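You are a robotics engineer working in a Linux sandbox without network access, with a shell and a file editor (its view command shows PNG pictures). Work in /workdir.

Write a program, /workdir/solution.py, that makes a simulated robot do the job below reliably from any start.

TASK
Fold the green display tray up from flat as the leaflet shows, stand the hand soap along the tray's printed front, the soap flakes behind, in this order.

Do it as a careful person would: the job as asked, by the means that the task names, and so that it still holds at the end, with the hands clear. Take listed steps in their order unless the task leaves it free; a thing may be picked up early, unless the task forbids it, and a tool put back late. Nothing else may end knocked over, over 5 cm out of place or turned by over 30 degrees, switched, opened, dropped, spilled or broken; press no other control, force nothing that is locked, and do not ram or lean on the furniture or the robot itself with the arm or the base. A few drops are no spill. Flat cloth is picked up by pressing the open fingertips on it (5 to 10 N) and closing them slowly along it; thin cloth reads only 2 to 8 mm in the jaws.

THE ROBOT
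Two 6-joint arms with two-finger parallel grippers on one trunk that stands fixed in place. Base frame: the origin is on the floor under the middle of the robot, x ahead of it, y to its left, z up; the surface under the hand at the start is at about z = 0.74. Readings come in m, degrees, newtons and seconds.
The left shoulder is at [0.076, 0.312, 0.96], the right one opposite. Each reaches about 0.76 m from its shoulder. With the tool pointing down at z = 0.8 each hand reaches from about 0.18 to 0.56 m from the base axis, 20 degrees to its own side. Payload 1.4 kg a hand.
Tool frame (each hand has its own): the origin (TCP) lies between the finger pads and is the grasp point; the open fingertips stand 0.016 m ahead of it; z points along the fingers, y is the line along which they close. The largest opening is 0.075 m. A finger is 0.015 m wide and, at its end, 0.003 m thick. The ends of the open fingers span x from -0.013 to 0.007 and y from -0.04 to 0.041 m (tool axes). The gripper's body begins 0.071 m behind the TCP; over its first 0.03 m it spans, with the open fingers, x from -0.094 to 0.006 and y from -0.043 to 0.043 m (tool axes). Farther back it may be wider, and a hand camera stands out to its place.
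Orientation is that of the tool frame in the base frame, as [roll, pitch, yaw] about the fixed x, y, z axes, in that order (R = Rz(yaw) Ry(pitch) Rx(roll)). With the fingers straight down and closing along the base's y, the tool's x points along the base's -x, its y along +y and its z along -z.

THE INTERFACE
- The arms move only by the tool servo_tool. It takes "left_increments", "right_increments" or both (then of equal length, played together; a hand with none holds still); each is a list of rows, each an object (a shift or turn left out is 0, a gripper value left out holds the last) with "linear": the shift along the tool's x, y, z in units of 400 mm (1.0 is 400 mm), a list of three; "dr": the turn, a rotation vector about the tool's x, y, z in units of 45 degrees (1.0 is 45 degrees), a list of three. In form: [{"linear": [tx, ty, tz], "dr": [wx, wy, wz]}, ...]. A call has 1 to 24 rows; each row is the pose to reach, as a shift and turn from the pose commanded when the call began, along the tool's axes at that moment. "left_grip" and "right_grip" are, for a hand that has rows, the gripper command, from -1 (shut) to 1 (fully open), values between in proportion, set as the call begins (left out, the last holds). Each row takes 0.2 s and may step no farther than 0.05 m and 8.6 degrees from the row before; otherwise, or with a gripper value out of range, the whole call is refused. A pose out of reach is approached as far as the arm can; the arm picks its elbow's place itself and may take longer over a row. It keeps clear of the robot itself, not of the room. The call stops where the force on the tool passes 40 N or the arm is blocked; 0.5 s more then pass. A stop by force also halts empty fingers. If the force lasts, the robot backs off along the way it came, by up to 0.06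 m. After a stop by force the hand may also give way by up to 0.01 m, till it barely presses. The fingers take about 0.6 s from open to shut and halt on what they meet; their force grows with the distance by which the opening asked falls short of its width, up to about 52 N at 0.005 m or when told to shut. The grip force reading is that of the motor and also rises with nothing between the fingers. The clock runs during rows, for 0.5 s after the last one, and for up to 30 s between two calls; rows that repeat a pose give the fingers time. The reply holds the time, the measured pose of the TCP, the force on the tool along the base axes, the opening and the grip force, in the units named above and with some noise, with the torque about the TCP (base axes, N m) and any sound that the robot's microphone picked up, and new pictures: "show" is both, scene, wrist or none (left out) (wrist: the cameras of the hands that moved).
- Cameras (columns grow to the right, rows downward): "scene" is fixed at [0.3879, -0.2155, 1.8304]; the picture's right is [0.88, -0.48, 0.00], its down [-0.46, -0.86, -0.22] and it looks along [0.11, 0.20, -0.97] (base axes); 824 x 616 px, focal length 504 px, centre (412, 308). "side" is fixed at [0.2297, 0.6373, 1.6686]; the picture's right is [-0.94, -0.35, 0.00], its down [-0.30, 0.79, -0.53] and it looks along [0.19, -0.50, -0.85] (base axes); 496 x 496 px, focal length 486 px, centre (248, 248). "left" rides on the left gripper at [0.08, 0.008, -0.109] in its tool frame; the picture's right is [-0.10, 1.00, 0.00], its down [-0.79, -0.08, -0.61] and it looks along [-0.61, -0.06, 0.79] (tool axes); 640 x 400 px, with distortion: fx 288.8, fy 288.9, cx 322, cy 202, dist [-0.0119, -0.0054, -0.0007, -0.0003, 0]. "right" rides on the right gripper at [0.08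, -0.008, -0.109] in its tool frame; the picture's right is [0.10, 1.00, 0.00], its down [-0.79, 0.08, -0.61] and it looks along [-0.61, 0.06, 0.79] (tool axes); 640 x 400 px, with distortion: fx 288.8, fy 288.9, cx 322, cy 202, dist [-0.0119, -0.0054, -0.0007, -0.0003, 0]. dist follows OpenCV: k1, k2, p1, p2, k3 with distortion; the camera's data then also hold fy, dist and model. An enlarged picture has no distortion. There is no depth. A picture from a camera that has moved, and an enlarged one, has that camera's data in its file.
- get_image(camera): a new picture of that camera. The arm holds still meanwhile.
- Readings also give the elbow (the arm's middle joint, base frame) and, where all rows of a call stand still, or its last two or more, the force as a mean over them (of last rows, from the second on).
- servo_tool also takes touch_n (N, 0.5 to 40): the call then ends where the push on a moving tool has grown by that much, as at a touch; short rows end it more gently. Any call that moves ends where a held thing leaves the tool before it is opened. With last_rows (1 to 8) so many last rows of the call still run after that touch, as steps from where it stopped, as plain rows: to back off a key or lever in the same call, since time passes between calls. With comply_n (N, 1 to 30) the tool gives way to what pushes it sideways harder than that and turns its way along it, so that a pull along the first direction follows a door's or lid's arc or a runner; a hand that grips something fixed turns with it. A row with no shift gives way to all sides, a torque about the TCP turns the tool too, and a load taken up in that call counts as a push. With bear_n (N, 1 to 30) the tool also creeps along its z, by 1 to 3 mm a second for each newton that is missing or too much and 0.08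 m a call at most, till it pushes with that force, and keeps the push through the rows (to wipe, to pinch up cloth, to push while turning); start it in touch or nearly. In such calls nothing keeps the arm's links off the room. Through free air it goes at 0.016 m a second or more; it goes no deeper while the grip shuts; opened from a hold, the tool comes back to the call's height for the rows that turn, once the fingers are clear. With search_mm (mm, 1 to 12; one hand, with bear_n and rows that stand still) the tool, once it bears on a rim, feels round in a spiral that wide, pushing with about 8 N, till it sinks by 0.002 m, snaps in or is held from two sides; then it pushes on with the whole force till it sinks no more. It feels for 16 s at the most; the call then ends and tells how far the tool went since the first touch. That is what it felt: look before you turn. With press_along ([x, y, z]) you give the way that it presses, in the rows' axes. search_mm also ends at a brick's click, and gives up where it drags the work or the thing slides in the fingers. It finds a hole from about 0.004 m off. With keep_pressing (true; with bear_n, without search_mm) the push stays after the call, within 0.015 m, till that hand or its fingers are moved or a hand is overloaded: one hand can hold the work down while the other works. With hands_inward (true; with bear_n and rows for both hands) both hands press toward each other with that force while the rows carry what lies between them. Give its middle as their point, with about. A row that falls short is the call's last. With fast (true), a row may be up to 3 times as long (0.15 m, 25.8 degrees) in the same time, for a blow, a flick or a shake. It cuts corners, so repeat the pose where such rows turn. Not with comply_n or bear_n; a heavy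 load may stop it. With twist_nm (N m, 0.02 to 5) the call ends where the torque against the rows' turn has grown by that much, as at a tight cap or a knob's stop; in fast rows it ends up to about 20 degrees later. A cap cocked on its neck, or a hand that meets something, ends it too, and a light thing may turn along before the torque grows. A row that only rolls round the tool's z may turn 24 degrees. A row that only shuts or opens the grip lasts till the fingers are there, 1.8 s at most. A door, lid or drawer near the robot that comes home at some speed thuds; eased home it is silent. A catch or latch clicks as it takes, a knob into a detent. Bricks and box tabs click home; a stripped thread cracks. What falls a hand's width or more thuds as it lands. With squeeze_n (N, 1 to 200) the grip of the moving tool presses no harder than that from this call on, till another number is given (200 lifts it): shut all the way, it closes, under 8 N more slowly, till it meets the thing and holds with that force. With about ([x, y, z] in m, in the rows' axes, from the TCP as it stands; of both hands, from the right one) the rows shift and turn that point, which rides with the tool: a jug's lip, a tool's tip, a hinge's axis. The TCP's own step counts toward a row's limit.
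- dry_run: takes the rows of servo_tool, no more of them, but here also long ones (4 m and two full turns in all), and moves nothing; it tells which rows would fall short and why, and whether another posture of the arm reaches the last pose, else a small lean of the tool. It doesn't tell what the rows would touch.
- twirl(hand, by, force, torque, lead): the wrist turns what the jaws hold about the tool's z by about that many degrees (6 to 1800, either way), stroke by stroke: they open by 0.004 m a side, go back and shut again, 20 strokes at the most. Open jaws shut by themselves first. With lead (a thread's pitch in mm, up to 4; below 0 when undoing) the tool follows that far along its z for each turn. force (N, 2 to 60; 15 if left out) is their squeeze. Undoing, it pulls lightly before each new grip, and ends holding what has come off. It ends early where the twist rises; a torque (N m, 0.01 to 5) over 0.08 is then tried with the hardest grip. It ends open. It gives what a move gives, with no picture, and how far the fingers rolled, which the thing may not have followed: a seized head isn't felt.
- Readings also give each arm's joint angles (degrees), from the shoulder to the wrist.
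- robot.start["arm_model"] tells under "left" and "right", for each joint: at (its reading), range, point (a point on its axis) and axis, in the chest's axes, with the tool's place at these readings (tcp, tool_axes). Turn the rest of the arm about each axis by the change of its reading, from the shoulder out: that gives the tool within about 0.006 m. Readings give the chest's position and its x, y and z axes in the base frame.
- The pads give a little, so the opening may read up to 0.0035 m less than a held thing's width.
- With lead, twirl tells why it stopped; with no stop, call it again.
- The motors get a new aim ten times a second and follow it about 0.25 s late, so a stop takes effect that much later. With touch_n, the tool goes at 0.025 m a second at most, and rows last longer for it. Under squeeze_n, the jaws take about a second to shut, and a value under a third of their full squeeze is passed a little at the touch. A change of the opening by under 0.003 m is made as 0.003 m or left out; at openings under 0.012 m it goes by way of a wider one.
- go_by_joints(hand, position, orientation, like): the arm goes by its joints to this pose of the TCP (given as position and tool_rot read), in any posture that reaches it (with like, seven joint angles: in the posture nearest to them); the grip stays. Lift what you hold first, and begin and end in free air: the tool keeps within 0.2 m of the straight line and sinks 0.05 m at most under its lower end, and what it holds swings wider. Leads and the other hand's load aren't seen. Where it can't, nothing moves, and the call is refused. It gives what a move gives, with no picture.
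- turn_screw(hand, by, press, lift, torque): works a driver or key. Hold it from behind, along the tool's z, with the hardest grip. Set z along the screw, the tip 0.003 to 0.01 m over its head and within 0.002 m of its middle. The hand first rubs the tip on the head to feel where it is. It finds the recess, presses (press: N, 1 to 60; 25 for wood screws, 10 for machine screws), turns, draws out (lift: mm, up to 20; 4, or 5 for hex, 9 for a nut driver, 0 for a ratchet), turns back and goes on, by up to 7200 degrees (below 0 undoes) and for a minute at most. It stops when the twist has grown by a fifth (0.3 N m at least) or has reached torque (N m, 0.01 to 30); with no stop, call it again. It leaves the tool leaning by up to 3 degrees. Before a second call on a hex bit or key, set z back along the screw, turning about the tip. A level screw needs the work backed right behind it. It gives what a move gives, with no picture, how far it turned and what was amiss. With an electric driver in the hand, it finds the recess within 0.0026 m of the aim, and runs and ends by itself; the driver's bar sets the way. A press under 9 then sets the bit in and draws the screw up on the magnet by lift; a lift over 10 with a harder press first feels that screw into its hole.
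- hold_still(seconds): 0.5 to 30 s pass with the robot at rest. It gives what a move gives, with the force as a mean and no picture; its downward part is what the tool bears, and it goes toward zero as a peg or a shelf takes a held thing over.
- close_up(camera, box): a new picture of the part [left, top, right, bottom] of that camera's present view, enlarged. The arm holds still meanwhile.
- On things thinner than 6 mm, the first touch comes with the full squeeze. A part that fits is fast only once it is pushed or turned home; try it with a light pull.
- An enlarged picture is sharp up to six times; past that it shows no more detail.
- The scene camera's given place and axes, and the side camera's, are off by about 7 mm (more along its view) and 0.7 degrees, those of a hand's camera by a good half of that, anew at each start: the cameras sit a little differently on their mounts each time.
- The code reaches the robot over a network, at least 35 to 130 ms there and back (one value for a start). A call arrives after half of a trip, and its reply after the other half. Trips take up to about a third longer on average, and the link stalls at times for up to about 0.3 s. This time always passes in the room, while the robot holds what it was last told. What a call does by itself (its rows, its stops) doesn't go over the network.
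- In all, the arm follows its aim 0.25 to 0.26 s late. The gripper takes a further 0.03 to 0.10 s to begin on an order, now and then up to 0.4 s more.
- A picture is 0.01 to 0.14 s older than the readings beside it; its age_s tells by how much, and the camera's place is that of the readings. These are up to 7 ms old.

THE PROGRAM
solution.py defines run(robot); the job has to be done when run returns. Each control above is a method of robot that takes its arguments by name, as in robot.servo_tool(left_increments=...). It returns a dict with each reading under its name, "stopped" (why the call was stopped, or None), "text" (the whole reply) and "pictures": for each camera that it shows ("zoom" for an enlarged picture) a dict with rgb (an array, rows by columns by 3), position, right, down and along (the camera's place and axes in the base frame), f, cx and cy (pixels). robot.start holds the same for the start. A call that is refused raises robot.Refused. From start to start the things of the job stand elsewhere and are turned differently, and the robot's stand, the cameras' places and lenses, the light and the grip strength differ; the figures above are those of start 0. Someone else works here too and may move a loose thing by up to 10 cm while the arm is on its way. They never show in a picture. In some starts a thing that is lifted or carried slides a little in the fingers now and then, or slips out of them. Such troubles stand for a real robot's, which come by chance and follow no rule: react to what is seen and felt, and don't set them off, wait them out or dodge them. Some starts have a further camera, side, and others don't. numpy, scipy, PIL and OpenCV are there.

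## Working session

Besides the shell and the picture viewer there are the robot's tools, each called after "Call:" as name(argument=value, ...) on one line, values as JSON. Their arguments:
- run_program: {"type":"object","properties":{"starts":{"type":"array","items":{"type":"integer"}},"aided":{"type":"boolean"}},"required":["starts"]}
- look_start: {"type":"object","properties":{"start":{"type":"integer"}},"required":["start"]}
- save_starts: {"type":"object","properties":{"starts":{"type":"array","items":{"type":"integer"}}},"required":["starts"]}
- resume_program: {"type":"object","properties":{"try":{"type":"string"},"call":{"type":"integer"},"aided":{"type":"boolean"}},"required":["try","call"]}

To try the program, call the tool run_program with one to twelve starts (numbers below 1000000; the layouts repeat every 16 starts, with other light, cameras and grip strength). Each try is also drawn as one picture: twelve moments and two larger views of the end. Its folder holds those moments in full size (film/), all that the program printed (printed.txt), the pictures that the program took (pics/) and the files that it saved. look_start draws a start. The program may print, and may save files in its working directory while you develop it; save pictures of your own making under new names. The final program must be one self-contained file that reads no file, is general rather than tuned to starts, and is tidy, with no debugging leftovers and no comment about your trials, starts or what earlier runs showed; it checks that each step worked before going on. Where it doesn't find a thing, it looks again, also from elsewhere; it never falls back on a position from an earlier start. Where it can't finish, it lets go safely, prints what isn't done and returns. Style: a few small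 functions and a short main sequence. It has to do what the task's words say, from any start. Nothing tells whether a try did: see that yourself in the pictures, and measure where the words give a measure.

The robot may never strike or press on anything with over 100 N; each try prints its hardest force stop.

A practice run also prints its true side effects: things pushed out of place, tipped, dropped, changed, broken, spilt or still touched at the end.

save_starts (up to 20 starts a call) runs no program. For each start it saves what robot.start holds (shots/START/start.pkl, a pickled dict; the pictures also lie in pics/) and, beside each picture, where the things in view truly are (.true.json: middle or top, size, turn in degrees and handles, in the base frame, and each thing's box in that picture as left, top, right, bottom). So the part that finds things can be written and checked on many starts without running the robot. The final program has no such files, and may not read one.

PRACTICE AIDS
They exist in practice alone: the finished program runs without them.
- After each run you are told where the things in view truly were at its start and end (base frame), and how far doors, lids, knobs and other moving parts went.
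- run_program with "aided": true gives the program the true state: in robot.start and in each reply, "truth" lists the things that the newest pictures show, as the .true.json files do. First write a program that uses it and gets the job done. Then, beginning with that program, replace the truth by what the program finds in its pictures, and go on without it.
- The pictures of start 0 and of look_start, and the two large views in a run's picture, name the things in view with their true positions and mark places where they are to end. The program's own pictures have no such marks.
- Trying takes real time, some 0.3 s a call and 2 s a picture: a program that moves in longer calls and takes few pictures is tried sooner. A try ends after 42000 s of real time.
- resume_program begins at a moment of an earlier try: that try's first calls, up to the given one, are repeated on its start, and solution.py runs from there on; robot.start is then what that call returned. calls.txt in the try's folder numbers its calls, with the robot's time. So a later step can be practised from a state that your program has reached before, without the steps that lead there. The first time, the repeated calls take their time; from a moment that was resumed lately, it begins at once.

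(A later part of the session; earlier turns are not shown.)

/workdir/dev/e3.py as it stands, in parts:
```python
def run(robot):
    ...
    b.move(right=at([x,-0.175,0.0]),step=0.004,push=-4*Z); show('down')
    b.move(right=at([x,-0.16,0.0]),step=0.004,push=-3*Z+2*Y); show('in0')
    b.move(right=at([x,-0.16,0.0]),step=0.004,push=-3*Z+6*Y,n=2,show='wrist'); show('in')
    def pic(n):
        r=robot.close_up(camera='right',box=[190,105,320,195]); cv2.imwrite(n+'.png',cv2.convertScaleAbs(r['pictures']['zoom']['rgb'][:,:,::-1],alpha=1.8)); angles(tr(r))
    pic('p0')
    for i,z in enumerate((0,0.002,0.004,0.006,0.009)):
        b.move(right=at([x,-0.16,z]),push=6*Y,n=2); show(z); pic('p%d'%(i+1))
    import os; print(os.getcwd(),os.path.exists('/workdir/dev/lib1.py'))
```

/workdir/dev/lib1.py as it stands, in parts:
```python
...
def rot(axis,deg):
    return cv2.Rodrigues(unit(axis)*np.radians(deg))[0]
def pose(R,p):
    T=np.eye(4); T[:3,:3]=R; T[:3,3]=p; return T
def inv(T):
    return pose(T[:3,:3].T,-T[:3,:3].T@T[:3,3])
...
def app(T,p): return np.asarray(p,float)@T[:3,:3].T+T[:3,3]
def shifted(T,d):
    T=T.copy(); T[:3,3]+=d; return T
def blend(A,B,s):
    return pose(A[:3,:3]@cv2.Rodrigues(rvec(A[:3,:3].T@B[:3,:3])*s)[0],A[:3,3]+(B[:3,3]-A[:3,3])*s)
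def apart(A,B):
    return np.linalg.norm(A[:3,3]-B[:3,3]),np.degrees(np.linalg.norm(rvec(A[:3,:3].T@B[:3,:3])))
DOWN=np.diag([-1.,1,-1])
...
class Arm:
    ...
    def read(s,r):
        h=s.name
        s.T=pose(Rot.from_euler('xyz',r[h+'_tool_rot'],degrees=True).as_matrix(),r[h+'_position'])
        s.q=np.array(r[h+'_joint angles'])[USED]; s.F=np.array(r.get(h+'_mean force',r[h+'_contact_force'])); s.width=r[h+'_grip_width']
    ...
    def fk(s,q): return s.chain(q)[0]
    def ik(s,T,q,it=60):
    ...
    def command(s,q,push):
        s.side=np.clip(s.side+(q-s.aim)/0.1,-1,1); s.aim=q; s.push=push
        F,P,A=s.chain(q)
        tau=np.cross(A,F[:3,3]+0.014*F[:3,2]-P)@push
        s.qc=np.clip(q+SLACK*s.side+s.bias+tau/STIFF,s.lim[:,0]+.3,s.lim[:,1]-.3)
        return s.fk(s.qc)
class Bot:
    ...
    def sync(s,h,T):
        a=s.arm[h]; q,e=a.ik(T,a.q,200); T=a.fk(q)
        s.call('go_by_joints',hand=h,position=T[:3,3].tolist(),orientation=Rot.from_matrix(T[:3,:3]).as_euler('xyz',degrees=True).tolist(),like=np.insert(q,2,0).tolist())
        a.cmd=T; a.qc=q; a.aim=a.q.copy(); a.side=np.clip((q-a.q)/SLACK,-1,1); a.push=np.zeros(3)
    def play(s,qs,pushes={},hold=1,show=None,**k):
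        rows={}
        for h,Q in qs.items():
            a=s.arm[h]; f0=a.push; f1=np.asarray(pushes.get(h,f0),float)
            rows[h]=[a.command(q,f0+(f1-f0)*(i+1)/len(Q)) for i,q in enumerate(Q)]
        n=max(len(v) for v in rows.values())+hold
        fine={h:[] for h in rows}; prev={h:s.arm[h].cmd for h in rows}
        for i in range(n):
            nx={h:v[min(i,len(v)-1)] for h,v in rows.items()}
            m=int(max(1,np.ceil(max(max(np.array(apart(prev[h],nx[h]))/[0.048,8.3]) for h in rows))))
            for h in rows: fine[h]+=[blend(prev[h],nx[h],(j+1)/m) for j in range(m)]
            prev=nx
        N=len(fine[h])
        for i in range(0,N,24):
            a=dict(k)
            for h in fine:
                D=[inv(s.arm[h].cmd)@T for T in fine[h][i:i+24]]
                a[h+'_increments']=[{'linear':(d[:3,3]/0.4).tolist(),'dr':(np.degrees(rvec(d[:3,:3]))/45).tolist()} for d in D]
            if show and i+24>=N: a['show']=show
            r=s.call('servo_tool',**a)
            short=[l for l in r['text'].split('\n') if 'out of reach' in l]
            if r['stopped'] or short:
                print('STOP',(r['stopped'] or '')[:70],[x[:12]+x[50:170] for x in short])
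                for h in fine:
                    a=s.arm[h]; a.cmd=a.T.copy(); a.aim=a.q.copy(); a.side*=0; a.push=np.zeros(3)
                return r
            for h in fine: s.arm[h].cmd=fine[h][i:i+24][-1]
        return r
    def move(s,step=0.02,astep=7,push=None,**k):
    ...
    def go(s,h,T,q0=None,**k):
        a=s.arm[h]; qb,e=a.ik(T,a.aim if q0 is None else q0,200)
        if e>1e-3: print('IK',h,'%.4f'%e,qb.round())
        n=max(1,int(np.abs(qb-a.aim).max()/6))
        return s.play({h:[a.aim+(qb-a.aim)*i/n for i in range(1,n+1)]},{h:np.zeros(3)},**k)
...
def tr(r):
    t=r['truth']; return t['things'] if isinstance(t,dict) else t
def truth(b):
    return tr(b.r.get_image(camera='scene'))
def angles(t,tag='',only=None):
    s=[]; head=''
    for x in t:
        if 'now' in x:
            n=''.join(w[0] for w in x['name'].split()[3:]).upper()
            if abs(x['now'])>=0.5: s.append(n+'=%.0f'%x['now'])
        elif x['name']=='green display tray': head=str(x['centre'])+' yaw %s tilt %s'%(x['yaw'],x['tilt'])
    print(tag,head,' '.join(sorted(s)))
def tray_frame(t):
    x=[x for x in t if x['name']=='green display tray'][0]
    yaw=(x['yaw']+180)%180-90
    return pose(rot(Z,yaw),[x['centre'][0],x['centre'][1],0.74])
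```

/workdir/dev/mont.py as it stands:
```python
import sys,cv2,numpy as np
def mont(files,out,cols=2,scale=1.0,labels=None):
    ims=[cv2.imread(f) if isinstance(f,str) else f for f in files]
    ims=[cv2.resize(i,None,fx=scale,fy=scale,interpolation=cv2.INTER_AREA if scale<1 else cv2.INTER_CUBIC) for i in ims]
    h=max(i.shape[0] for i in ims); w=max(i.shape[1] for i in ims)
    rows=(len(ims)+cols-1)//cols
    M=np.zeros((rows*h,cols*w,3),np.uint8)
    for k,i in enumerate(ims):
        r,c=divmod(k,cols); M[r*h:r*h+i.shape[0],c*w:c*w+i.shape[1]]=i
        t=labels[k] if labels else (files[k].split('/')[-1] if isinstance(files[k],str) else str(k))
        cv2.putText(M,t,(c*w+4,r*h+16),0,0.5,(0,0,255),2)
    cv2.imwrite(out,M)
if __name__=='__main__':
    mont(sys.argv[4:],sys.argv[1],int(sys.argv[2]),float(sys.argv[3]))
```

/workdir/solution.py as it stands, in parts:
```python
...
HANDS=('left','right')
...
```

View /workdir/v/top16.png

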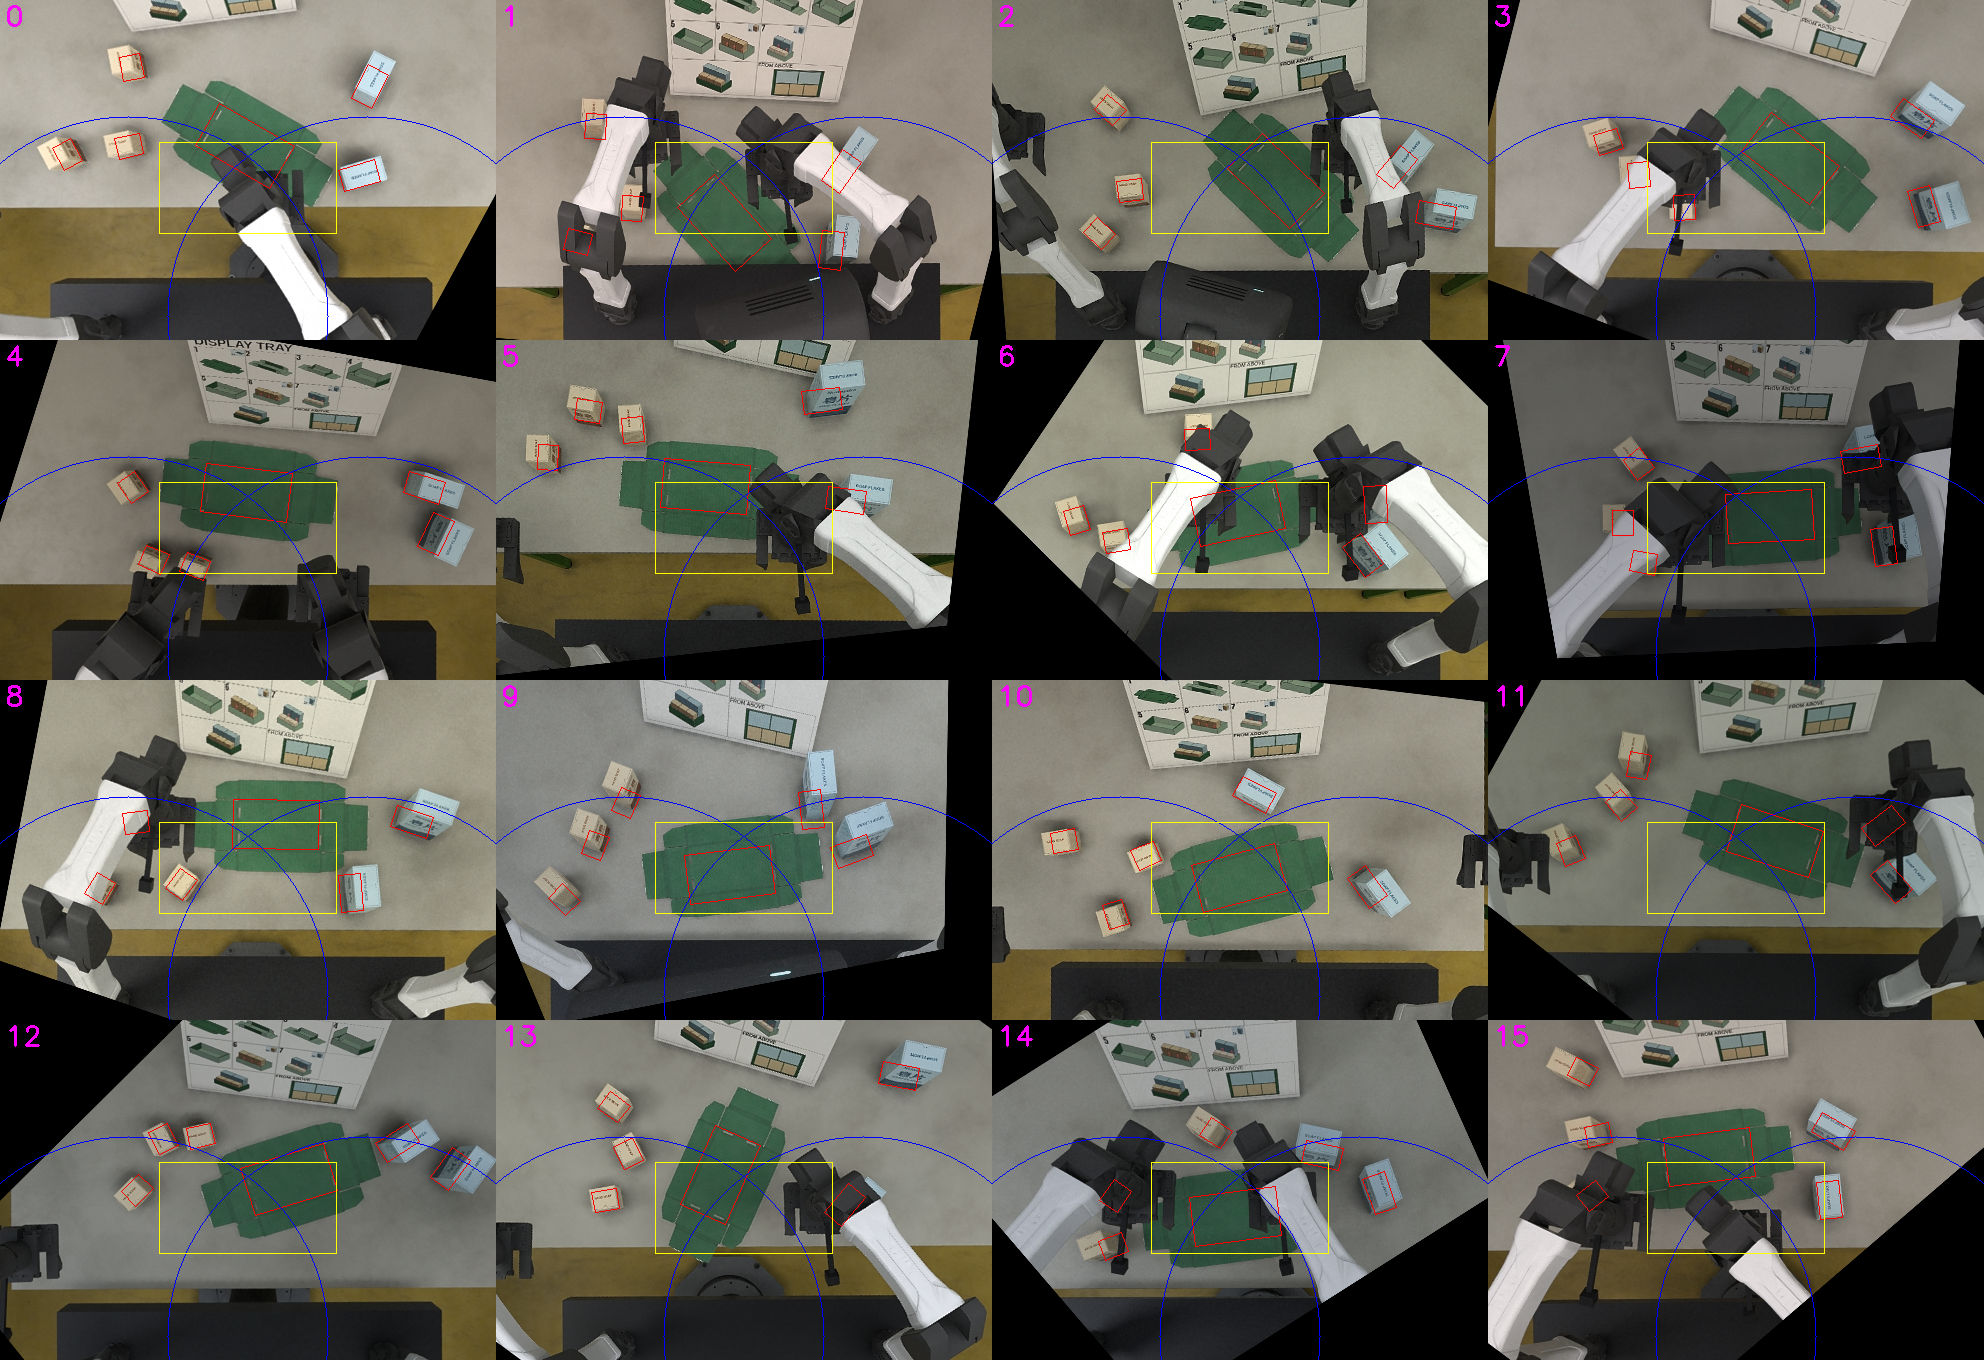

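```bash
cd /workdir; python3 - <<'E'
s=open('dev/lib1.py').read()
s+='''
def glide(b,h,path,step=0.02,astep=7,**k):
    """path: list of (pose, force)"""
    a=b.arm[h]; T0=a.fk(a.aim); f0=a.push; q=a.aim; rows=[]; worst=0
    for T,f in path:
        f=np.zeros(3)+f
        n=int(max(1,np.ceil(max(*(np.array(apart(T0,T))/[step,astep]),np.linalg.norm(f-f0)/6)-1e-6)))
        for j in range(1,n+1):
            q,e=a.ik(blend(T0,T,j/n),q); worst=max(worst,e); rows.append((q,f0+(f-f0)*j/n))
        T0,f0=T,f
    if worst>2e-3: print('IK!%.3f'%worst,end=' ')
    return b.rows({h:[a.command(q,f) for q,f in rows]},**k)
'''
old=s[s.index("        n=max(len(v) for v in rows.values())+hold"):]
s=s.replace("        n=max(len(v) for v in rows.values())+hold","        return s.rows(rows,hold,show,**k)\n    def rows(s,rows,hold=1,show=None,**k):\n        n=max(len(v) for v in rows.values())+hold")
open('dev/lib2.py','w').write(s)
E
cat > dev/e5.py <<'E'
def wall_angle(r,name):
    return [x['now'] for x in tr(r) if x['name'].endswith(name)]
def run(robot):
    b=Bot(robot)
    F=tray_frame(tr(robot.start))
    W=lambda R,p: F@pose(R,p)
    b.sync('left',pose(DOWN,[0.33,0.25,0.97]))
    RH=rot(X,30)@rot(Y,-15)@DOWN
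    b.sync('right',W(RH,[-0.03,-0.04,0.22]))
    def hold(p,R):
        b.move(right=W(R,[p[0],p[1],0.04]),right_grip=-1)
        b.move(right=W(R,[p[0],p[1],0.018]),step=0.005)
        b.move(right=None,push=-17*Z,n=2,hold=3)
    def unhold():
        b.move(right=shifted(b.R.fk(b.R.aim),0.005*Z),push=0*Z,n=2)
        b.move(right=shifted(b.R.fk(b.R.aim),0.07*Z))
    h='left'; a=b.L
    def fold(s,name,u=0.07,L=0.052,tilt=12,w=0.055,end=160):
        F=tray_frame(truth(b)); W=lambda R,p: F@pose(R,p)
        d=s*X; hinge=np.array([s*0.0615,u,0.0]); ax=np.cross(Z,-d)
        R0=rot(ax,-tilt)@rot(X,-8)@np.c_[Y,X,-Z]
        tip=np.array([0,w/2*s,0.016])
        at=lambda p,R=R0: W(R,np.array(p)-R@tip)
        rad=lambda th: d*np.cos(np.radians(th))+Z*np.sin(np.radians(th))
        G=lambda v: F[:3,:3]@v
        def show(tag,r=None):
            p=app(inv(F)@a.T,tip)-hinge; print(tag,'out %.0f z %.0f'%(p@d*1000,p[2]*1000),wall_angle(r,name) if r else '',end=' | ')
            return p
        b.go(h,at(hinge+(L+0.01)*d+0.09*Z),left_grip=2*w/0.075-1)
        b.move(left=at(hinge+(L+0.01)*d+0.012*Z))
        b.move(left=at(hinge+(L+0.01)*d),step=0.004,push=-3*Z); show('down')
        b.move(left=at(hinge+(L-0.004)*d),n=4,push=G(-2*Z-6*d)); p=show('in')
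        Lr=min(p@d,L-0.002)
        for th in (10,20,30,40,50):
            r=glide(b,h,[(at(hinge+(Lr-L)*d+L*rad(t)),G(-6*rad(t-12))) for t in (th-5,th)],show='both'); show(th,r)
        r=glide(b,h,[(at(hinge+(L+0.02)*rad(30)),0),(at(hinge+(L+0.02)*d+0.004*Z),0)],show='both'); show('rel',r)
        print()
        rest=(wall_angle(r,name)+[10])[0]
        path=lambda t: (at(hinge+(Lr-L)*d+0.040*rad(t)+0.004*rad(t-90)),G(2*rad(t+90)))
        r=glide(b,h,[(at(hinge+(Lr-0.004)*d+0.003*Z),G(-3*d))],step=0.006,show='both'); show('under',r)
        for th in (30,60,90,120,140,end):
            r=glide(b,h,[path(t) for t in (th-20,th-10,th)],step=0.008,show='both'); show(th,r)
        r=glide(b,h,[path(t) for t in (140,120)]+[(at(hinge+0.0*d+0.07*Z),0),(at(hinge+0.0*d+0.1*Z),0)],show='both'); show('off',r)
        print(); angles(truth(b))
    hold([-0.035,-0.04],RH)
    fold(1,'back wall')
    unhold()
    hold([0.0,-0.04],RH)
    fold(-1,'front wall')
    unhold()
E
cat dev/lib2.py dev/e5.py > solution.py
```

```text
(no output)
```

Call:
run_program(starts=[9], aided=true)

```text
start 9: the program ran to its end; ended at 76 s after 52 calls; force stops 0; side effects: none; picture: runs/020_start9/film.png
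truly, at the start (base frame, m): green display tray middle [0.363, 0.035, 0.741], turned -83.0 degrees; hand soap box middle [0.301, 0.449, 0.78], turned 45.0 degrees; hand soap box middle [0.436, 0.372, 0.78], turned 161.0 degrees; hand soap box middle [0.543, 0.295, 0.78], turned -22.0 degrees; soap flakes box middle [0.421, -0.271, 0.802], turned 110.0 degrees; soap flakes box middle [0.526, -0.168, 0.802], turned -174.0 degrees; green display tray right inner wall middle [0.386, -0.158, 0.741], turned to 0.0 degrees (shut 90.0, open 0.0); green display tray left inner wall middle [0.341, 0.227, 0.741], turned to 0.0 degrees (shut 90.0, open 0.0); green display tray right wall top middle [0.383, -0.129, 0.741], turned to 0.0 degrees (shut 90.0, open 0.0); green display tray right front ear middle [0.293, -0.107, 0.741], turned to 0.0 degrees (shut 90.0, open 0.0); green display tray left wall top middle [0.344, 0.198, 0.741], turned to 0.0 degrees (shut 90.0, open 0.0); green display tray right outer wall middle [0.379, -0.1, 0.741], turned to 0.0 degrees (shut 90.0, open 0.0); green display tray left outer wall middle [0.348, 0.169, 0.741], turned to 0.0 degrees (shut 90.0, open 0.0)
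truly, at the end (base frame, m): green display tray middle [0.358, 0.04, 0.741], turned -79.0 degrees; hand soap box middle [0.301, 0.449, 0.78], turned 45.0 degrees; hand soap box middle [0.436, 0.372, 0.78], turned 161.0 degrees; hand soap box middle [0.543, 0.295, 0.78], turned -22.0 degrees; soap flakes box middle [0.421, -0.271, 0.802], turned 110.0 degrees; soap flakes box middle [0.526, -0.168, 0.802], turned -174.0 degrees; green display tray right outer wall middle [0.384, -0.092, 0.742], turned to 0.1 degrees (shut 90.0, open 0.0); green display tray back wall middle [0.444, 0.057, 0.742], turned to 0.8 degrees (shut 90.0, open 0.0); green display tray front wall middle [0.271, 0.023, 0.742], turned to 0.6 degrees (shut 90.0, open 0.0); green display tray left front ear middle [0.247, 0.153, 0.742], turned to 0.0 degrees (shut 90.0, open 0.0); green display tray left outer wall middle [0.332, 0.173, 0.742], turned to 0.0 degrees (shut 90.0, open 0.0); green display tray right wall top middle [0.39, -0.121, 0.742], turned to -0.0 degrees (shut 90.0, open 0.0); green display tray right back ear middle [0.469, -0.072, 0.742], turned to 0.0 degrees (shut 90.0, open 0.0); green display tray right front ear middle [0.299, -0.106, 0.742], turned to 0.1 degrees (shut 90.0, open 0.0); green display tray left wall top middle [0.326, 0.202, 0.742], turned to -0.0 degrees (shut 90.0, open 0.0); green display tray right inner wall middle [0.396, -0.15, 0.742], turned to -0.0 degrees (shut 90.0, open 0.0)
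truly, parts that move: green display tray right inner wall turns from 90 (shut) to 0 (open) degrees: 0 at the start, 0 to 0 on the way, -0 at the end; green display tray left inner wall turns from 90 (shut) to 0 (open) degrees: 0 at the start, 0 to 0 on the way, -0 at the end; green display tray right wall top turns from 90 (shut) to 0 (open) degrees: 0 at the start, 0 to 0 on the way, -0 at the end; green display tray right front ear turns from 90 (shut) to 0 (open) degrees: 0 at the start, 0 to 0.1 on the way, 0.1 at the end; green display tray left wall top turns from 90 (shut) to 0 (open) degrees: 0 at the start, 0 to 0 on the way, -0 at the end; green display tray right outer wall turns from 90 (shut) to 0 (open) degrees: 0 at the start, 0 to 0.1 on the way, 0.1 at the end; green display tray left outer wall turns from 90 (shut) to 0 (open) degrees: 0 at the start, 0 to 0.1 on the way, 0 at the end; green display tray left front ear turns from 90 (shut) to 0 (open) degrees: 0 at the start, 0 to 0 on the way, 0 at the end
down out 60 z 1  | in out 49 z 2  | 10 out 42 z 4 [1.1] | 20 out 36 z 5 [2.3] | 30 out -10 z 13 [0.8] | 40 out -15 z 19 [0.8] | 50 out -16 z 23 [0.8] | rel out 71 z 3 [0.8] | 
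under out 36 z 3 [0.8] | 30 out 23 z 15 [0.8] | 60 out 6 z 30 [0.8] | 90 out -18 z 34 [0.8] | 120 out -36 z 29 [0.8] | 140 out -46 z 22 [0.8] | 160 out -50 z 10 [0.8] | off out 1 z 97 [0.8] | 
 [0.356, 0.039, 0.741] yaw -78.0 tilt 0 BW=1
down out 66 z 2  | in out 62 z 2  | 10 out 25 z 18 [0.0] | 20 out 20 z 24 [0.0] | 30 out 18 z 30 [0.0] | 40 out 16 z 35 [0.0] | 50 out 13 z 39 [0.0] | rel out 71 z 3 [0.0] | 
under out 57 z 2 [0.0] | 30 out 32 z 22 [0.6] | 60 out 14 z 36 [0.6] | 90 out -7 z 41 [0.6] | 120 out -26 z 37 [0.6] | 140 out -33 z 26 [0.6] | 160 out -36 z 14 [0.6] | off out -0 z 101 [0.6] | 
 [0.358, 0.041, 0.741] yaw -79.0 tilt 0 BW=1 FW=1
```

```bash
cd /workdir; ls runs/020_start9/pics | head -80 | tr '\n' ' '; cat runs/020_start9/calls.txt | cut -c1-150 | head -30
```

```text
000_left.json 000_left.png 000_right.json 000_right.png 000_scene.json 000_scene.png 000_side.json 000_side.png 007_scene.json 007_scene.png 013_left.json 013_left.png 013_scene.json 013_scene.png 014_left.json 014_left.png 014_scene.json 014_scene.png 015_left.json 015_left.png 015_scene.json 015_scene.png 016_left.json 016_left.png 016_scene.json 016_scene.png 017_left.json 017_left.png 017_scene.json 017_scene.png 018_left.json 018_left.png 018_scene.json 018_scene.png 019_left.json 019_left.png 019_scene.json 019_scene.png 020_left.json 020_left.png 020_scene.json 020_scene.png 021_left.json 021_left.png 021_scene.json 021_scene.png 022_left.json 022_left.png 022_scene.json 022_scene.png 023_left.json 023_left.png 023_scene.json 023_scene.png 024_left.json 024_left.png 024_scene.json 024_scene.png 025_left.json 025_left.png 025_scene.json 025_scene.png 026_left.json 026_left.png 026_scene.json 026_scene.png 027_scene.json 027_scene.png 034_scene.json 034_scene.png 040_left.json 040_left.png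 040_scene.json 040_scene.png 041_left.json 041_left.png 041_scene.json 041_scene.png 042_left.json 042_left.png 1 1.4 s go_by_joints
2 2.9 s go_by_joints
3 5.7 s servo_tool
4 7.5 s servo_tool
5 9.4 s servo_tool
6 9.5 s get_image
7 12.5 s servo_tool
8 14.1 s servo_tool
9 15.4 s servo_tool
10 17.0 s servo_tool
11 18.2 s servo_tool
12 19.4 s servo_tool
13 20.6 s servo_tool
14 21.8 s servo_tool
15 23.1 s servo_tool
16 24.7 s servo_tool
17 26.5 s servo_tool
18 28.0 s servo_tool
19 29.5 s servo_tool
20 30.9 s servo_tool
21 32.3 s servo_tool
22 33.7 s servo_tool
23 35.1 s servo_tool
24 37.2 s servo_tool
25 37.3 s get_image
26 38.9 s servo_tool
27 40.5 s servo_tool
28 42.0 s servo_tool
29 43.8 s servo_tool
30 45.8 s servo_tool
```

View /workdir/runs/020_start9/film.png

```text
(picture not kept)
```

```bash
cd /workdir; ls runs/020_start9/pics/*left.png | tr '\n' ' '; python3 dev/mont.py v/a.png 2 1.0 runs/020_start9/pics/013_left.png runs/020_start9/pics/014_left.png runs/020_start9/pics/015_left.png runs/020_start9/pics/040_left.png
```

```text
runs/020_start9/pics/000_left.png runs/020_start9/pics/013_left.png runs/020_start9/pics/014_left.png runs/020_start9/pics/015_left.png runs/020_start9/pics/016_left.png runs/020_start9/pics/017_left.png runs/020_start9/pics/018_left.png runs/020_start9/pics/019_left.png runs/020_start9/pics/020_left.png runs/020_start9/pics/021_left.png runs/020_start9/pics/022_left.png runs/020_start9/pics/023_left.png runs/020_start9/pics/024_left.png runs/020_start9/pics/025_left.png runs/020_start9/pics/026_left.png runs/020_start9/pics/040_left.png runs/020_start9/pics/041_left.png runs/020_start9/pics/042_left.png runs/020_start9/pics/043_left.png runs/020_start9/pics/044_left.png runs/020_start9/pics/045_left.png runs/020_start9/pics/046_left.png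 runs/020_start9/pics/047_left.png runs/020_start9/pics/048_left.png runs/020_start9/pics/049_left.png runs/020_start9/pics/050_left.png runs/020_start9/pics/051_left.png runs/020_start9/pics/052_left.png runs/020_start9/pics/053_left.png 
```

View /workdir/v/a.png

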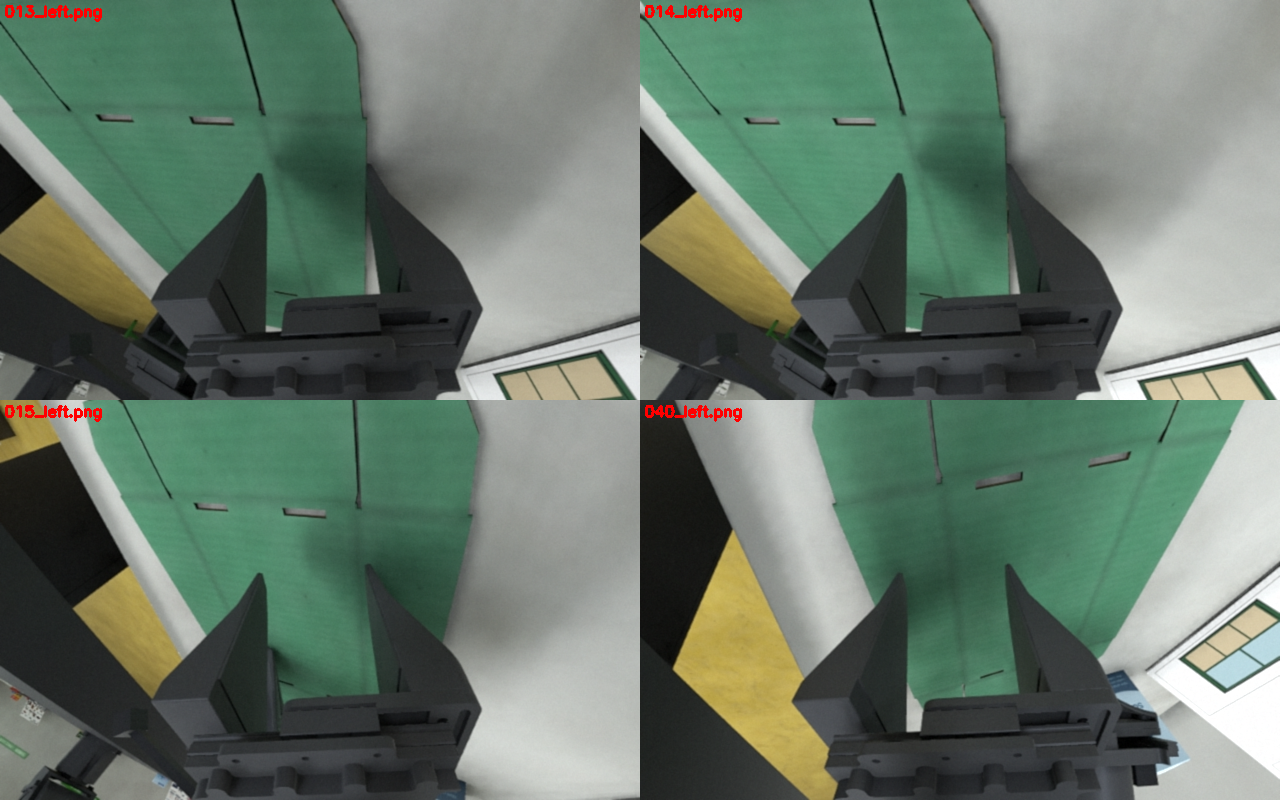

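```bash
cd /workdir; cat >> dev/lib2.py <<'E'
def glide2(b,paths,step=0.02,astep=7,**k):
    st={h:[b.arm[h].fk(b.arm[h].aim),b.arm[h].push,b.arm[h].aim] for h in paths}; rows={h:[] for h in paths}; worst=0
    for i in range(max(len(p) for p in paths.values())):
        nx={h:p[min(i,len(p)-1)] for h,p in paths.items()}
        n=int(max(1,np.ceil(max(max(*(np.array(apart(st[h][0],T))/[step,astep]),np.linalg.norm(f-st[h][1])/4) for h,(T,f) in nx.items())-1e-6)))
        for h,(T,f) in nx.items():
            T0,f0,q=st[h]; f=np.zeros(3)+f; a=b.arm[h]
            for j in range(1,n+1):
                q,e=a.ik(blend(T0,T,j/n),q); worst=max(worst,e); rows[h].append(a.command(q,f0+(f-f0)*j/n))
            st[h]=[T,f,q]
    if worst>2e-3: print('IK!%.3f'%worst,end=' ')
    return b.rows(rows,**k)
E
cat > dev/e5.py <<'E'
def run(robot):
    b=Bot(robot)
    F=tray_frame(tr(robot.start))
    W=lambda R,p: F@pose(R,p); G=lambda v: F[:3,:3]@v
    L=0.052; w=0.055; tilt=12
    S={'left':1,'right':-1}
    def at(h,p):
        s=S[h]; R=rot(Y,s*tilt)@rot(X,-4*s)@np.c_[s*Y,s*X,-Z]
        return W(R,np.array([s*(0.0615+p[0]),0,p[1]])-R@[0,w/2,0.016])
    def show(tag,r=None):
        print(tag,end=' ')
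        for h in HANDS:
            p=app(inv(F)@b.arm[h].T,[0,w/2,0.016]); print('%s out %.0f z %.0f F %s'%(h[0],(p[0]*S[h]-0.0615)*1000,p[2]*1000,b.arm[h].F.round()),end=' ')
        angles(truth(b))
    def both(pts,**k):
        return glide2(b,{h:[(at(h,p),G(np.array([S[h]*f[0],0,f[1]]))) for p,f in pts] for h in HANDS},**k)
    for h in HANDS: b.sync(h,at(h,(L+0.01,0.2)))
    both([((L+0.01,0.012),(0,0))],left_grip=2*w/0.075-1,right_grip=2*w/0.075-1)
    both([((L+0.01,0),(0,-3))],step=0.004); show('down')
    both([((L-0.002,0),(-3,-2)),((L-0.002,0),(-9,-1))],step=0.004,show='both'); show('in')
    for th in (6,12,18,24,30,40,50,60):
        c,s=np.cos(np.radians(th)),np.sin(np.radians(th))
        both([((L*c-0.002,L*s),(-9,-9*np.tan(np.radians(max(0,min(th,40)-12)))*0.5))],step=0.003,show='both'); show(th)
    both([((L+0.02,0.06),(0,0)),((L+0.02,0.1),(0,0))],show='both'); show('off')
E
cat dev/lib2.py dev/e5.py > solution.py
```

```text
(no output)
```

Call:
run_program(starts=[9], aided=true)

```text
start 9: the program crashed; ended at 2 s after 2 calls; force stops 0; side effects: none; picture: runs/021_start9/film.png
truly, at the start (base frame, m): green display tray middle [0.363, 0.035, 0.741], turned -83.0 degrees; hand soap box middle [0.301, 0.449, 0.78], turned 45.0 degrees; hand soap box middle [0.436, 0.372, 0.78], turned 161.0 degrees; hand soap box middle [0.543, 0.295, 0.78], turned -22.0 degrees; soap flakes box middle [0.421, -0.271, 0.802], turned 110.0 degrees; soap flakes box middle [0.526, -0.168, 0.802], turned -174.0 degrees; green display tray right inner wall middle [0.386, -0.158, 0.741], turned to 0.0 degrees (shut 90.0, open 0.0); green display tray left inner wall middle [0.341, 0.227, 0.741], turned to 0.0 degrees (shut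 90.0, open 0.0); green display tray right wall top middle [0.383, -0.129, 0.741], turned to 0.0 degrees (shut 90.0, open 0.0); green display tray right front ear middle [0.293, -0.107, 0.741], turned to 0.0 degrees (shut 90.0, open 0.0); green display tray left wall top middle [0.344, 0.198, 0.741], turned to 0.0 degrees (shut 90.0, open 0.0); green display tray right outer wall middle [0.379, -0.1, 0.741], turned to 0.0 degrees (shut 90.0, open 0.0); green display tray left outer wall middle [0.348, 0.169, 0.741], turned to 0.0 degrees (shut 90.0, open 0.0)
truly, at the end (base frame, m): green display tray middle [0.363, 0.035, 0.741], turned -83.0 degrees; hand soap box middle [0.301, 0.449, 0.78], turned 45.0 degrees; hand soap box middle [0.436, 0.372, 0.78], turned 161.0 degrees; hand soap box middle [0.543, 0.295, 0.78], turned -22.0 degrees; soap flakes box middle [0.421, -0.271, 0.802], turned 110.0 degrees; soap flakes box middle [0.526, -0.168, 0.802], turned -174.0 degrees; green display tray back wall middle [0.451, 0.045, 0.741], turned to 0.0 degrees (shut 90.0, open 0.0); green display tray right back ear middle [0.465, -0.087, 0.741], turned to 0.0 degrees (shut 90.0, open 0.0); green display tray left back ear middle [0.434, 0.176, 0.741], turned to 0.0 degrees (shut 90.0, open 0.0); green display tray right outer wall middle [0.379, -0.1, 0.741], turned to 0.0 degrees (shut 90.0, open 0.0); green display tray right wall top middle [0.383, -0.129, 0.741], turned to 0.0 degrees (shut 90.0, open 0.0); leaflet middle [0.767, 0.025, 0.873], turned -103.0 degrees; green display tray left outer wall middle [0.348, 0.169, 0.741], turned to 0.0 degrees (shut 90.0, open 0.0); green display tray right inner wall middle [0.386, -0.158, 0.741], turned to 0.0 degrees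 (shut 90.0, open 0.0); green display tray front wall middle [0.276, 0.024, 0.741], turned to 0.0 degrees (shut 90.0, open 0.0); green display tray left wall top middle [0.344, 0.198, 0.741], turned to 0.0 degrees (shut 90.0, open 0.0)
truly, parts that move: green display tray right inner wall turns from 90 (shut) to 0 (open) degrees: 0 at the start, 0 to 0 on the way, 0 at the end; green display tray left inner wall turns from 90 (shut) to 0 (open) degrees: 0 at the start, 0 to 0 on the way, 0 at the end; green display tray right wall top turns from 90 (shut) to 0 (open) degrees: 0 at the start, 0 to 0 on the way, 0 at the end; green display tray right front ear turns from 90 (shut) to 0 (open) degrees: 0 at the start, 0 to 0 on the way, 0 at the end; green display tray left wall top turns from 90 (shut) to 0 (open) degrees: 0 at the start, 0 to 0 on the way, 0 at the end; green display tray right outer wall turns from 90 (shut) to 0 (open) degrees: 0 at the start, 0 to 0 on the way, 0 at the end; green display tray left outer wall turns from 90 (shut) to 0 (open) degrees: 0 at the start, 0 to 0 on the way, 0 at the end; green display tray back wall turns from 90 (shut) to 0 (open) degrees: 0 at the start, 0 to 0 on the way, 0 at the end
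Traceback (most recent call last):
  File "solution.py", line 195, in run
    for h in HANDS: b.sync(h,at(h,(L+0.01,0.2)))
                    ~~~~~~^^^^^^^^^^^^^^^^^^^^^^
  File "solution.py", line 78, in sync
    s.call('go_by_joints',hand=h,position=T[:3,3].tolist(),orientation=Rot.from_matrix(T[:3,:3]).as_euler('xyz',degrees=True).tolist(),like=np.insert(q,2,0).tolist())
    ~~~~~~^^^^^^^^^^^^^^^^^^^^^^^^^^^^^^^^^^^^^^^^^^^^^^^^^^^^^^^^^^^^^^^^^^^^^^^^^^^^^^^^^^^^^^^^^^^^^^^^^^^^^^^^^^^^^^^^^^^^^^^^^^^^^^^^^^^^^^^^^^^^^^^^^^^^^^^^^^^^
  File "solution.py", line 71, in call
    r=getattr(s.r,name)(**k)
Refused: it found no way there; nothing moved
```

```bash
cd /workdir; python3 - <<'E'
s=open('dev/e5.py').read()
s=s.replace("    for h in HANDS: b.sync(h,at(h,(L+0.01,0.2)))\n","""    for h in HANDS: b.sync(h,shifted(at(h,(L+0.01,0.2)),[0.0,0.15*S[h],0]))
    r=robot.dry_run(right_increments=[{'linear':(inv(b.R.cmd)@shifted(at('right',(L+0.01,0.2)),[0,-0.15+0.03*i,0]))[:3,3].__mul__(2.5).tolist()} for i in range(1,9)]); print(r['text'])
    both([((L+0.01,0.06),(0,0))])
""")
open('dev/e5.py','w').write(s)
E
cat dev/lib2.py dev/e5.py > solution.py
```

```text
(no output)
```

Call:
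run_program(starts=[9], aided=true)

```text
start 9: the program ran to its end; ended at 22 s after 27 calls; force stops 0; side effects: none; picture: runs/022_start9/film.png
truly, at the start (base frame, m): green display tray middle [0.363, 0.035, 0.741], turned -83.0 degrees; hand soap box middle [0.301, 0.449, 0.78], turned 45.0 degrees; hand soap box middle [0.436, 0.372, 0.78], turned 161.0 degrees; hand soap box middle [0.543, 0.295, 0.78], turned -22.0 degrees; soap flakes box middle [0.421, -0.271, 0.802], turned 110.0 degrees; soap flakes box middle [0.526, -0.168, 0.802], turned -174.0 degrees; green display tray right inner wall middle [0.386, -0.158, 0.741], turned to 0.0 degrees (shut 90.0, open 0.0); green display tray left inner wall middle [0.341, 0.227, 0.741], turned to 0.0 degrees (shut 90.0, open 0.0); green display tray right wall top middle [0.383, -0.129, 0.741], turned to 0.0 degrees (shut 90.0, open 0.0); green display tray right front ear middle [0.293, -0.107, 0.741], turned to 0.0 degrees (shut 90.0, open 0.0); green display tray left wall top middle [0.344, 0.198, 0.741], turned to 0.0 degrees (shut 90.0, open 0.0); green display tray right outer wall middle [0.379, -0.1, 0.741], turned to 0.0 degrees (shut 90.0, open 0.0); green display tray left outer wall middle [0.348, 0.169, 0.741], turned to 0.0 degrees (shut 90.0, open 0.0)
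truly, at the end (base frame, m): green display tray middle [0.367, 0.038, 0.741], turned -83.0 degrees; hand soap box middle [0.301, 0.449, 0.78], turned 45.0 degrees; hand soap box middle [0.436, 0.372, 0.78], turned 161.0 degrees; hand soap box middle [0.543, 0.295, 0.78], turned -22.0 degrees; soap flakes box middle [0.421, -0.271, 0.802], turned 110.0 degrees; soap flakes box middle [0.526, -0.168, 0.802], turned -174.0 degrees; green display tray front wall middle [0.28, 0.027, 0.741], turned to -0.0 degrees (shut 90.0, open 0.0); green display tray back wall middle [0.455, 0.048, 0.742], turned to 0.0 degrees (shut 90.0, open 0.0); green display tray left outer wall middle [0.351, 0.172, 0.742], turned to 0.0 degrees (shut 90.0, open 0.0); green display tray left back ear middle [0.438, 0.179, 0.742], turned to 0.0 degrees (shut 90.0, open 0.0); green display tray left front ear middle [0.266, 0.159, 0.742], turned to 0.0 degrees (shut 90.0, open 0.0); green display tray right front ear middle [0.297, -0.104, 0.742], turned to 0.0 degrees (shut 90.0, open 0.0); green display tray right outer wall middle [0.383, -0.096, 0.742], turned to 0.0 degrees (shut 90.0, open 0.0); green display tray left wall top middle [0.348, 0.202, 0.742], turned to 0.0 degrees (shut 90.0, open 0.0); green display tray right back ear middle [0.469, -0.083, 0.742], turned to 0.0 degrees (shut 90.0, open 0.0); green display tray right wall top middle [0.387, -0.126, 0.742], turned to -0.0 degrees (shut 90.0, open 0.0)
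truly, parts that move: green display tray right inner wall turns from 90 (shut) to 0 (open) degrees: 0 at the start, 0 to 0 on the way, 0 at the end; green display tray left inner wall turns from 90 (shut) to 0 (open) degrees: 0 at the start, 0 to 0 on the way, 0 at the end; green display tray right wall top turns from 90 (shut) to 0 (open) degrees: 0 at the start, 0 to 0 on the way, -0 at the end; green display tray right front ear turns from 90 (shut) to 0 (open) degrees: 0 at the start, 0 to 0 on the way, 0 at the end; green display tray left wall top turns from 90 (shut) to 0 (open) degrees: 0 at the start, 0 to 0 on the way, 0 at the end; green display tray right outer wall turns from 90 (shut) to 0 (open) degrees: 0 at the start, 0 to 0 on the way, 0 at the end; green display tray left outer wall turns from 90 (shut) to 0 (open) degrees: 0 at the start, 0 to 0 on the way, 0 at the end; green display tray left back ear turns from 90 (shut) to 0 (open) degrees: 0 at the start, 0 to 0 on the way, 0 at the end
would meet the other arm; short by 0.008 m and 1.0 degrees)']
down l out 80 z 80 F [-8.  6.  0.] r out 64 z 54 F [-0. -2.  2.]  [0.363, 0.035, 0.741] yaw -83.0 tilt 0 
STOP  ['right hand oarm can: row 22 (row 22: the arm would meet the other arm; short by 0.011 m and 2.0 degrees)']
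in l out 31 z 4 F [4. 2. 9.] r out 46 z 3 F [-7. -8. 10.]  [0.363, 0.035, 0.741] yaw -83.0 tilt 0 
STOP  ['right hand oarm can: row 1 (row 1: the arm would meet the other arm; short by 0.013 m and 3.0 degrees)']
6 l out 31 z 4 F [-4.  8.  9.] r out 46 z 3 F [-8. -8.  9.]  [0.363, 0.035, 0.741] yaw -83.0 tilt 0 
STOP  ['right hand oarm can: row 1 (row 1: the arm would meet the other arm; short by 0.013 m and 2.0 degrees)']
12 l out 31 z 5 F [12. -2.  7.] r out 46 z 3 F [-8. -8.  9.]  [0.363, 0.035, 0.741] yaw -83.0 tilt 0 
STOP  ['right hand oarm can: row 1 (row 1: the arm would meet the other arm; short by 0.012 m and 2.0 degrees)']
18 l out 31 z 5 F [11. -2.  6.] r out 46 z 3 F [-8. -7.  9.]  [0.363, 0.035, 0.741] yaw -83.0 tilt 0 
STOP  ['right hand oarm can: row 1 (row 1: the arm would meet the other arm; short by 0.013 m and 2.0 degrees)']
24 l out 27 z 6 F [ 8. -1.  4.] r out 45 z 3 F [-6. -3.  6.]  [0.364, 0.035, 0.741] yaw -83.0 tilt 0 
STOP  ['right hand oarm can: row 1 (row 1: the arm would meet the other arm; short by 0.014 m and 2.0 degrees)']
30 l out 16 z 6 F [1. 2. 3.] r out 41 z 3 F [-5. -5.  5.]  [0.367, 0.036, 0.742] yaw -83.0 tilt 0 
STOP  ['right hand oarm can: row 1 (row 1: the arm would meet the other arm; short by 0.01 m and 1.0 degrees)']
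40 l out -4 z 6 F [ 8. -5.  1.] r out 22 z 6 F [-2. -5.  2.]  [0.368, 0.037, 0.741] yaw -83.0 tilt 0 
STOP  ['right hand oarm can: row 1 (row 1: the arm would meet the other arm; short by 0.009 m and 1.0 degrees)']
50 l out -5 z 7 F [ 8. -6. -2.] r out 21 z 6 F [-3. -4. -0.]  [0.367, 0.038, 0.741] yaw -83.0 tilt 0 
STOP  ['right hand oarm can: row 4 (row 4: the arm would meet the other arm; short by 0.003 m and 0.0 degrees)']
60 l out -14 z 16 F [ 9. -5. -2.] r out 7 z 15 F [-1.  0. -4.]  [0.367, 0.038, 0.741] yaw -83.0 tilt 0 
IK!0.074 STOP stopped in row 1 (left hand): the arm was blocked (arm near the other  ['left hand ourm can: row 1 (row 1: the arm would meet the other arm; short by 0.01 m and 1.0 degrees)', 'right hand oarm can: row 1 (row 1: the arm would meet the other arm; short by 0.013 m and 1.0 degrees)']
off l out -12 z 17 F [ 4. -2.  1.] r out 7 z 16 F [-0. -0.  1.]  [0.367, 0.038, 0.741] yaw -83.0 tilt 0
```

```bash
cd /workdir; head -c 2500 runs/022_start9/printed.txt
```

```text
right hand would fall short: row 6, 7, 8 (row 6: the arm would meet the other arm; short by 0.011 m and 0.0 degrees; no clear posture reaches the last pose from here; it does with the tool turned by [2.0, -15.0, -1.0] degrees about the base axes)
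IK!0.034 STOP  ['left hand ourm can: row 10 (row 10: the arm would meet the other arm; short by 0.005 m and 0.0 degrees)']
STOP  ['left hand ourm can: row 1 (row 1: the arm would meet the other arm; short by 0.019 m and 2.0 degrees)']
STOP  ['left hand ourm can: row 1 (row 1: the arm would meet the other arm; short by 0.008 m and 1.0 degrees)']
down l out 80 z 80 F [-8.  6.  0.] r out 64 z 54 F [-0. -2.  2.]  [0.363, 0.035, 0.741] yaw -83.0 tilt 0 
STOP  ['right hand oarm can: row 22 (row 22: the arm would meet the other arm; short by 0.011 m and 2.0 degrees)']
in l out 31 z 4 F [4. 2. 9.] r out 46 z 3 F [-7. -8. 10.]  [0.363, 0.035, 0.741] yaw -83.0 tilt 0 
STOP  ['right hand oarm can: row 1 (row 1: the arm would meet the other arm; short by 0.013 m and 3.0 degrees)']
6 l out 31 z 4 F [-4.  8.  9.] r out 46 z 3 F [-8. -8.  9.]  [0.363, 0.035, 0.741] yaw -83.0 tilt 0 
STOP  ['right hand oarm can: row 1 (row 1: the arm would meet the other arm; short by 0.013 m and 2.0 degrees)']
12 l out 31 z 5 F [12. -2.  7.] r out 46 z 3 F [-8. -8.  9.]  [0.363, 0.035, 0.741] yaw -83.0 tilt 0 
STOP  ['right hand oarm can: row 1 (row 1: the arm would meet the other arm; short by 0.012 m and 2.0 degrees)']
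18 l out 31 z 5 F [11. -2.  6.] r out 46 z 3 F [-8. -7.  9.]  [0.363, 0.035, 0.741] yaw -83.0 tilt 0 
STOP  ['right hand oarm can: row 1 (row 1: the arm would meet the other arm; short by 0.013 m and 2.0 degrees)']
24 l out 27 z 6 F [ 8. -1.  4.] r out 45 z 3 F [-6. -3.  6.]  [0.364, 0.035, 0.741] yaw -83.0 tilt 0 
STOP  ['right hand oarm can: row 1 (row 1: the arm would meet the other arm; short by 0.014 m and 2.0 degrees)']
30 l out 16 z 6 F [1. 2. 3.] r out 41 z 3 F [-5. -5.  5.]  [0.367, 0.036, 0.742] yaw -83.0 tilt 0 
STOP  ['right hand oarm can: row 1 (row 1: the arm would meet the other arm; short by 0.01 m and 1.0 degrees)']
40 l out -4 z 6 F [ 8. -5.  1.] r out 22 z 6 F [-2. -5.  2.]  [0.368, 0.037, 0.741] yaw -83.0 tilt 0 
STOP  ['right hand oarm can: row 1 (row 1: the arm would meet the other arm; short by 0.009 m and 1.0 degrees)']
50 l out -5 z 7 F [ 8. -6. -2.] r out 21 z 6 F [-3. -4. -0.]  [0.367, 0.038, 0.741] yaw -83.0 tilt 0 
STOP  ['right hand oarm can: row 4 (row 4: the arm would meet the other arm; short by 
```

View /workdir/runs/022_start9/film.png

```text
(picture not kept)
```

```bash
cd /workdir; cat > dev/e5.py <<'E'
def run(robot):
    b=Bot(robot)
    F=tray_frame(tr(robot.start))
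    S={'left':1,'right':-1}
    for h in HANDS: b.sync(h,pose(DOWN,[0.3,0.3*S[h],0.97]))
    def lift(h,s,u,N,sq):
        a=b.arm[h]; c=S[h]
        F=tray_frame(truth(b)); W=lambda R,p: F@pose(R,p)
        def at(lean,w=0.075,z=0.003,inn=0.016):
            R=rot(Y,s*lean)@rot(X,-3*c)@np.c_[c*Y,c*X,-Z]
            return W(R,np.array([s*(0.0615-inn),u,z])-R@[0,-s*c*w/2,0.016])
        def show(tag):
            T=inv(F)@a.T; p=app(T,[0,s*c*a.width/2,0.016]); q=app(T,[0,-s*c*a.width/2,0.016])
            print(tag,'out %.0f,%.0f in %.0f,%.0f lean %.1f w %.1f g %.1f F %s'%((p[0]*s-0.0615)*1000,p[2]*1000,(q[0]*s-0.0615)*1000,q[2]*1000,np.degrees(np.arcsin(-T[0,2]*s)),a.width*1000,b.last[h+'_gripper_force'],a.F.round()),end=' ')
            angles(truth(b))
        b.go(h,at(3,z=0.1),**{h+'_grip':1})
        glide(b,h,[(at(3,z=0.015),0)])
        glide(b,h,[(at(3),0),(at(3),-N*Z)],step=0.004,show='wrist'); show('down')
        glide(b,h,[(at(1),-N*Z)],show='wrist'); show('1')
        glide(b,h,[(at(1),-N*Z)],hold=8,squeeze_n=sq,show='wrist',**{h+'_grip':-1}); show('sq')
        for lean in (-2,-5,-8,-12,-16,-22,-30):
            glide(b,h,[(at(lean,a.width),-N*Z)],astep=1.5,show='wrist'); show(lean)
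        glide(b,h,[(at(-30,a.width),0)],hold=3,**{h+'_grip':1})
        glide(b,h,[(at(-10,z=0.06),0),(at(0,z=0.12),0)],show='wrist'); show('off')
        b.go(h,pose(DOWN,[0.3,0.3*S[h],0.97]))
    lift('right',-1,-0.03,18,8)
    lift('left',1,0.03,18,8)
E
cat dev/lib2.py dev/e5.py > solution.py
```

```text
(no output)
```

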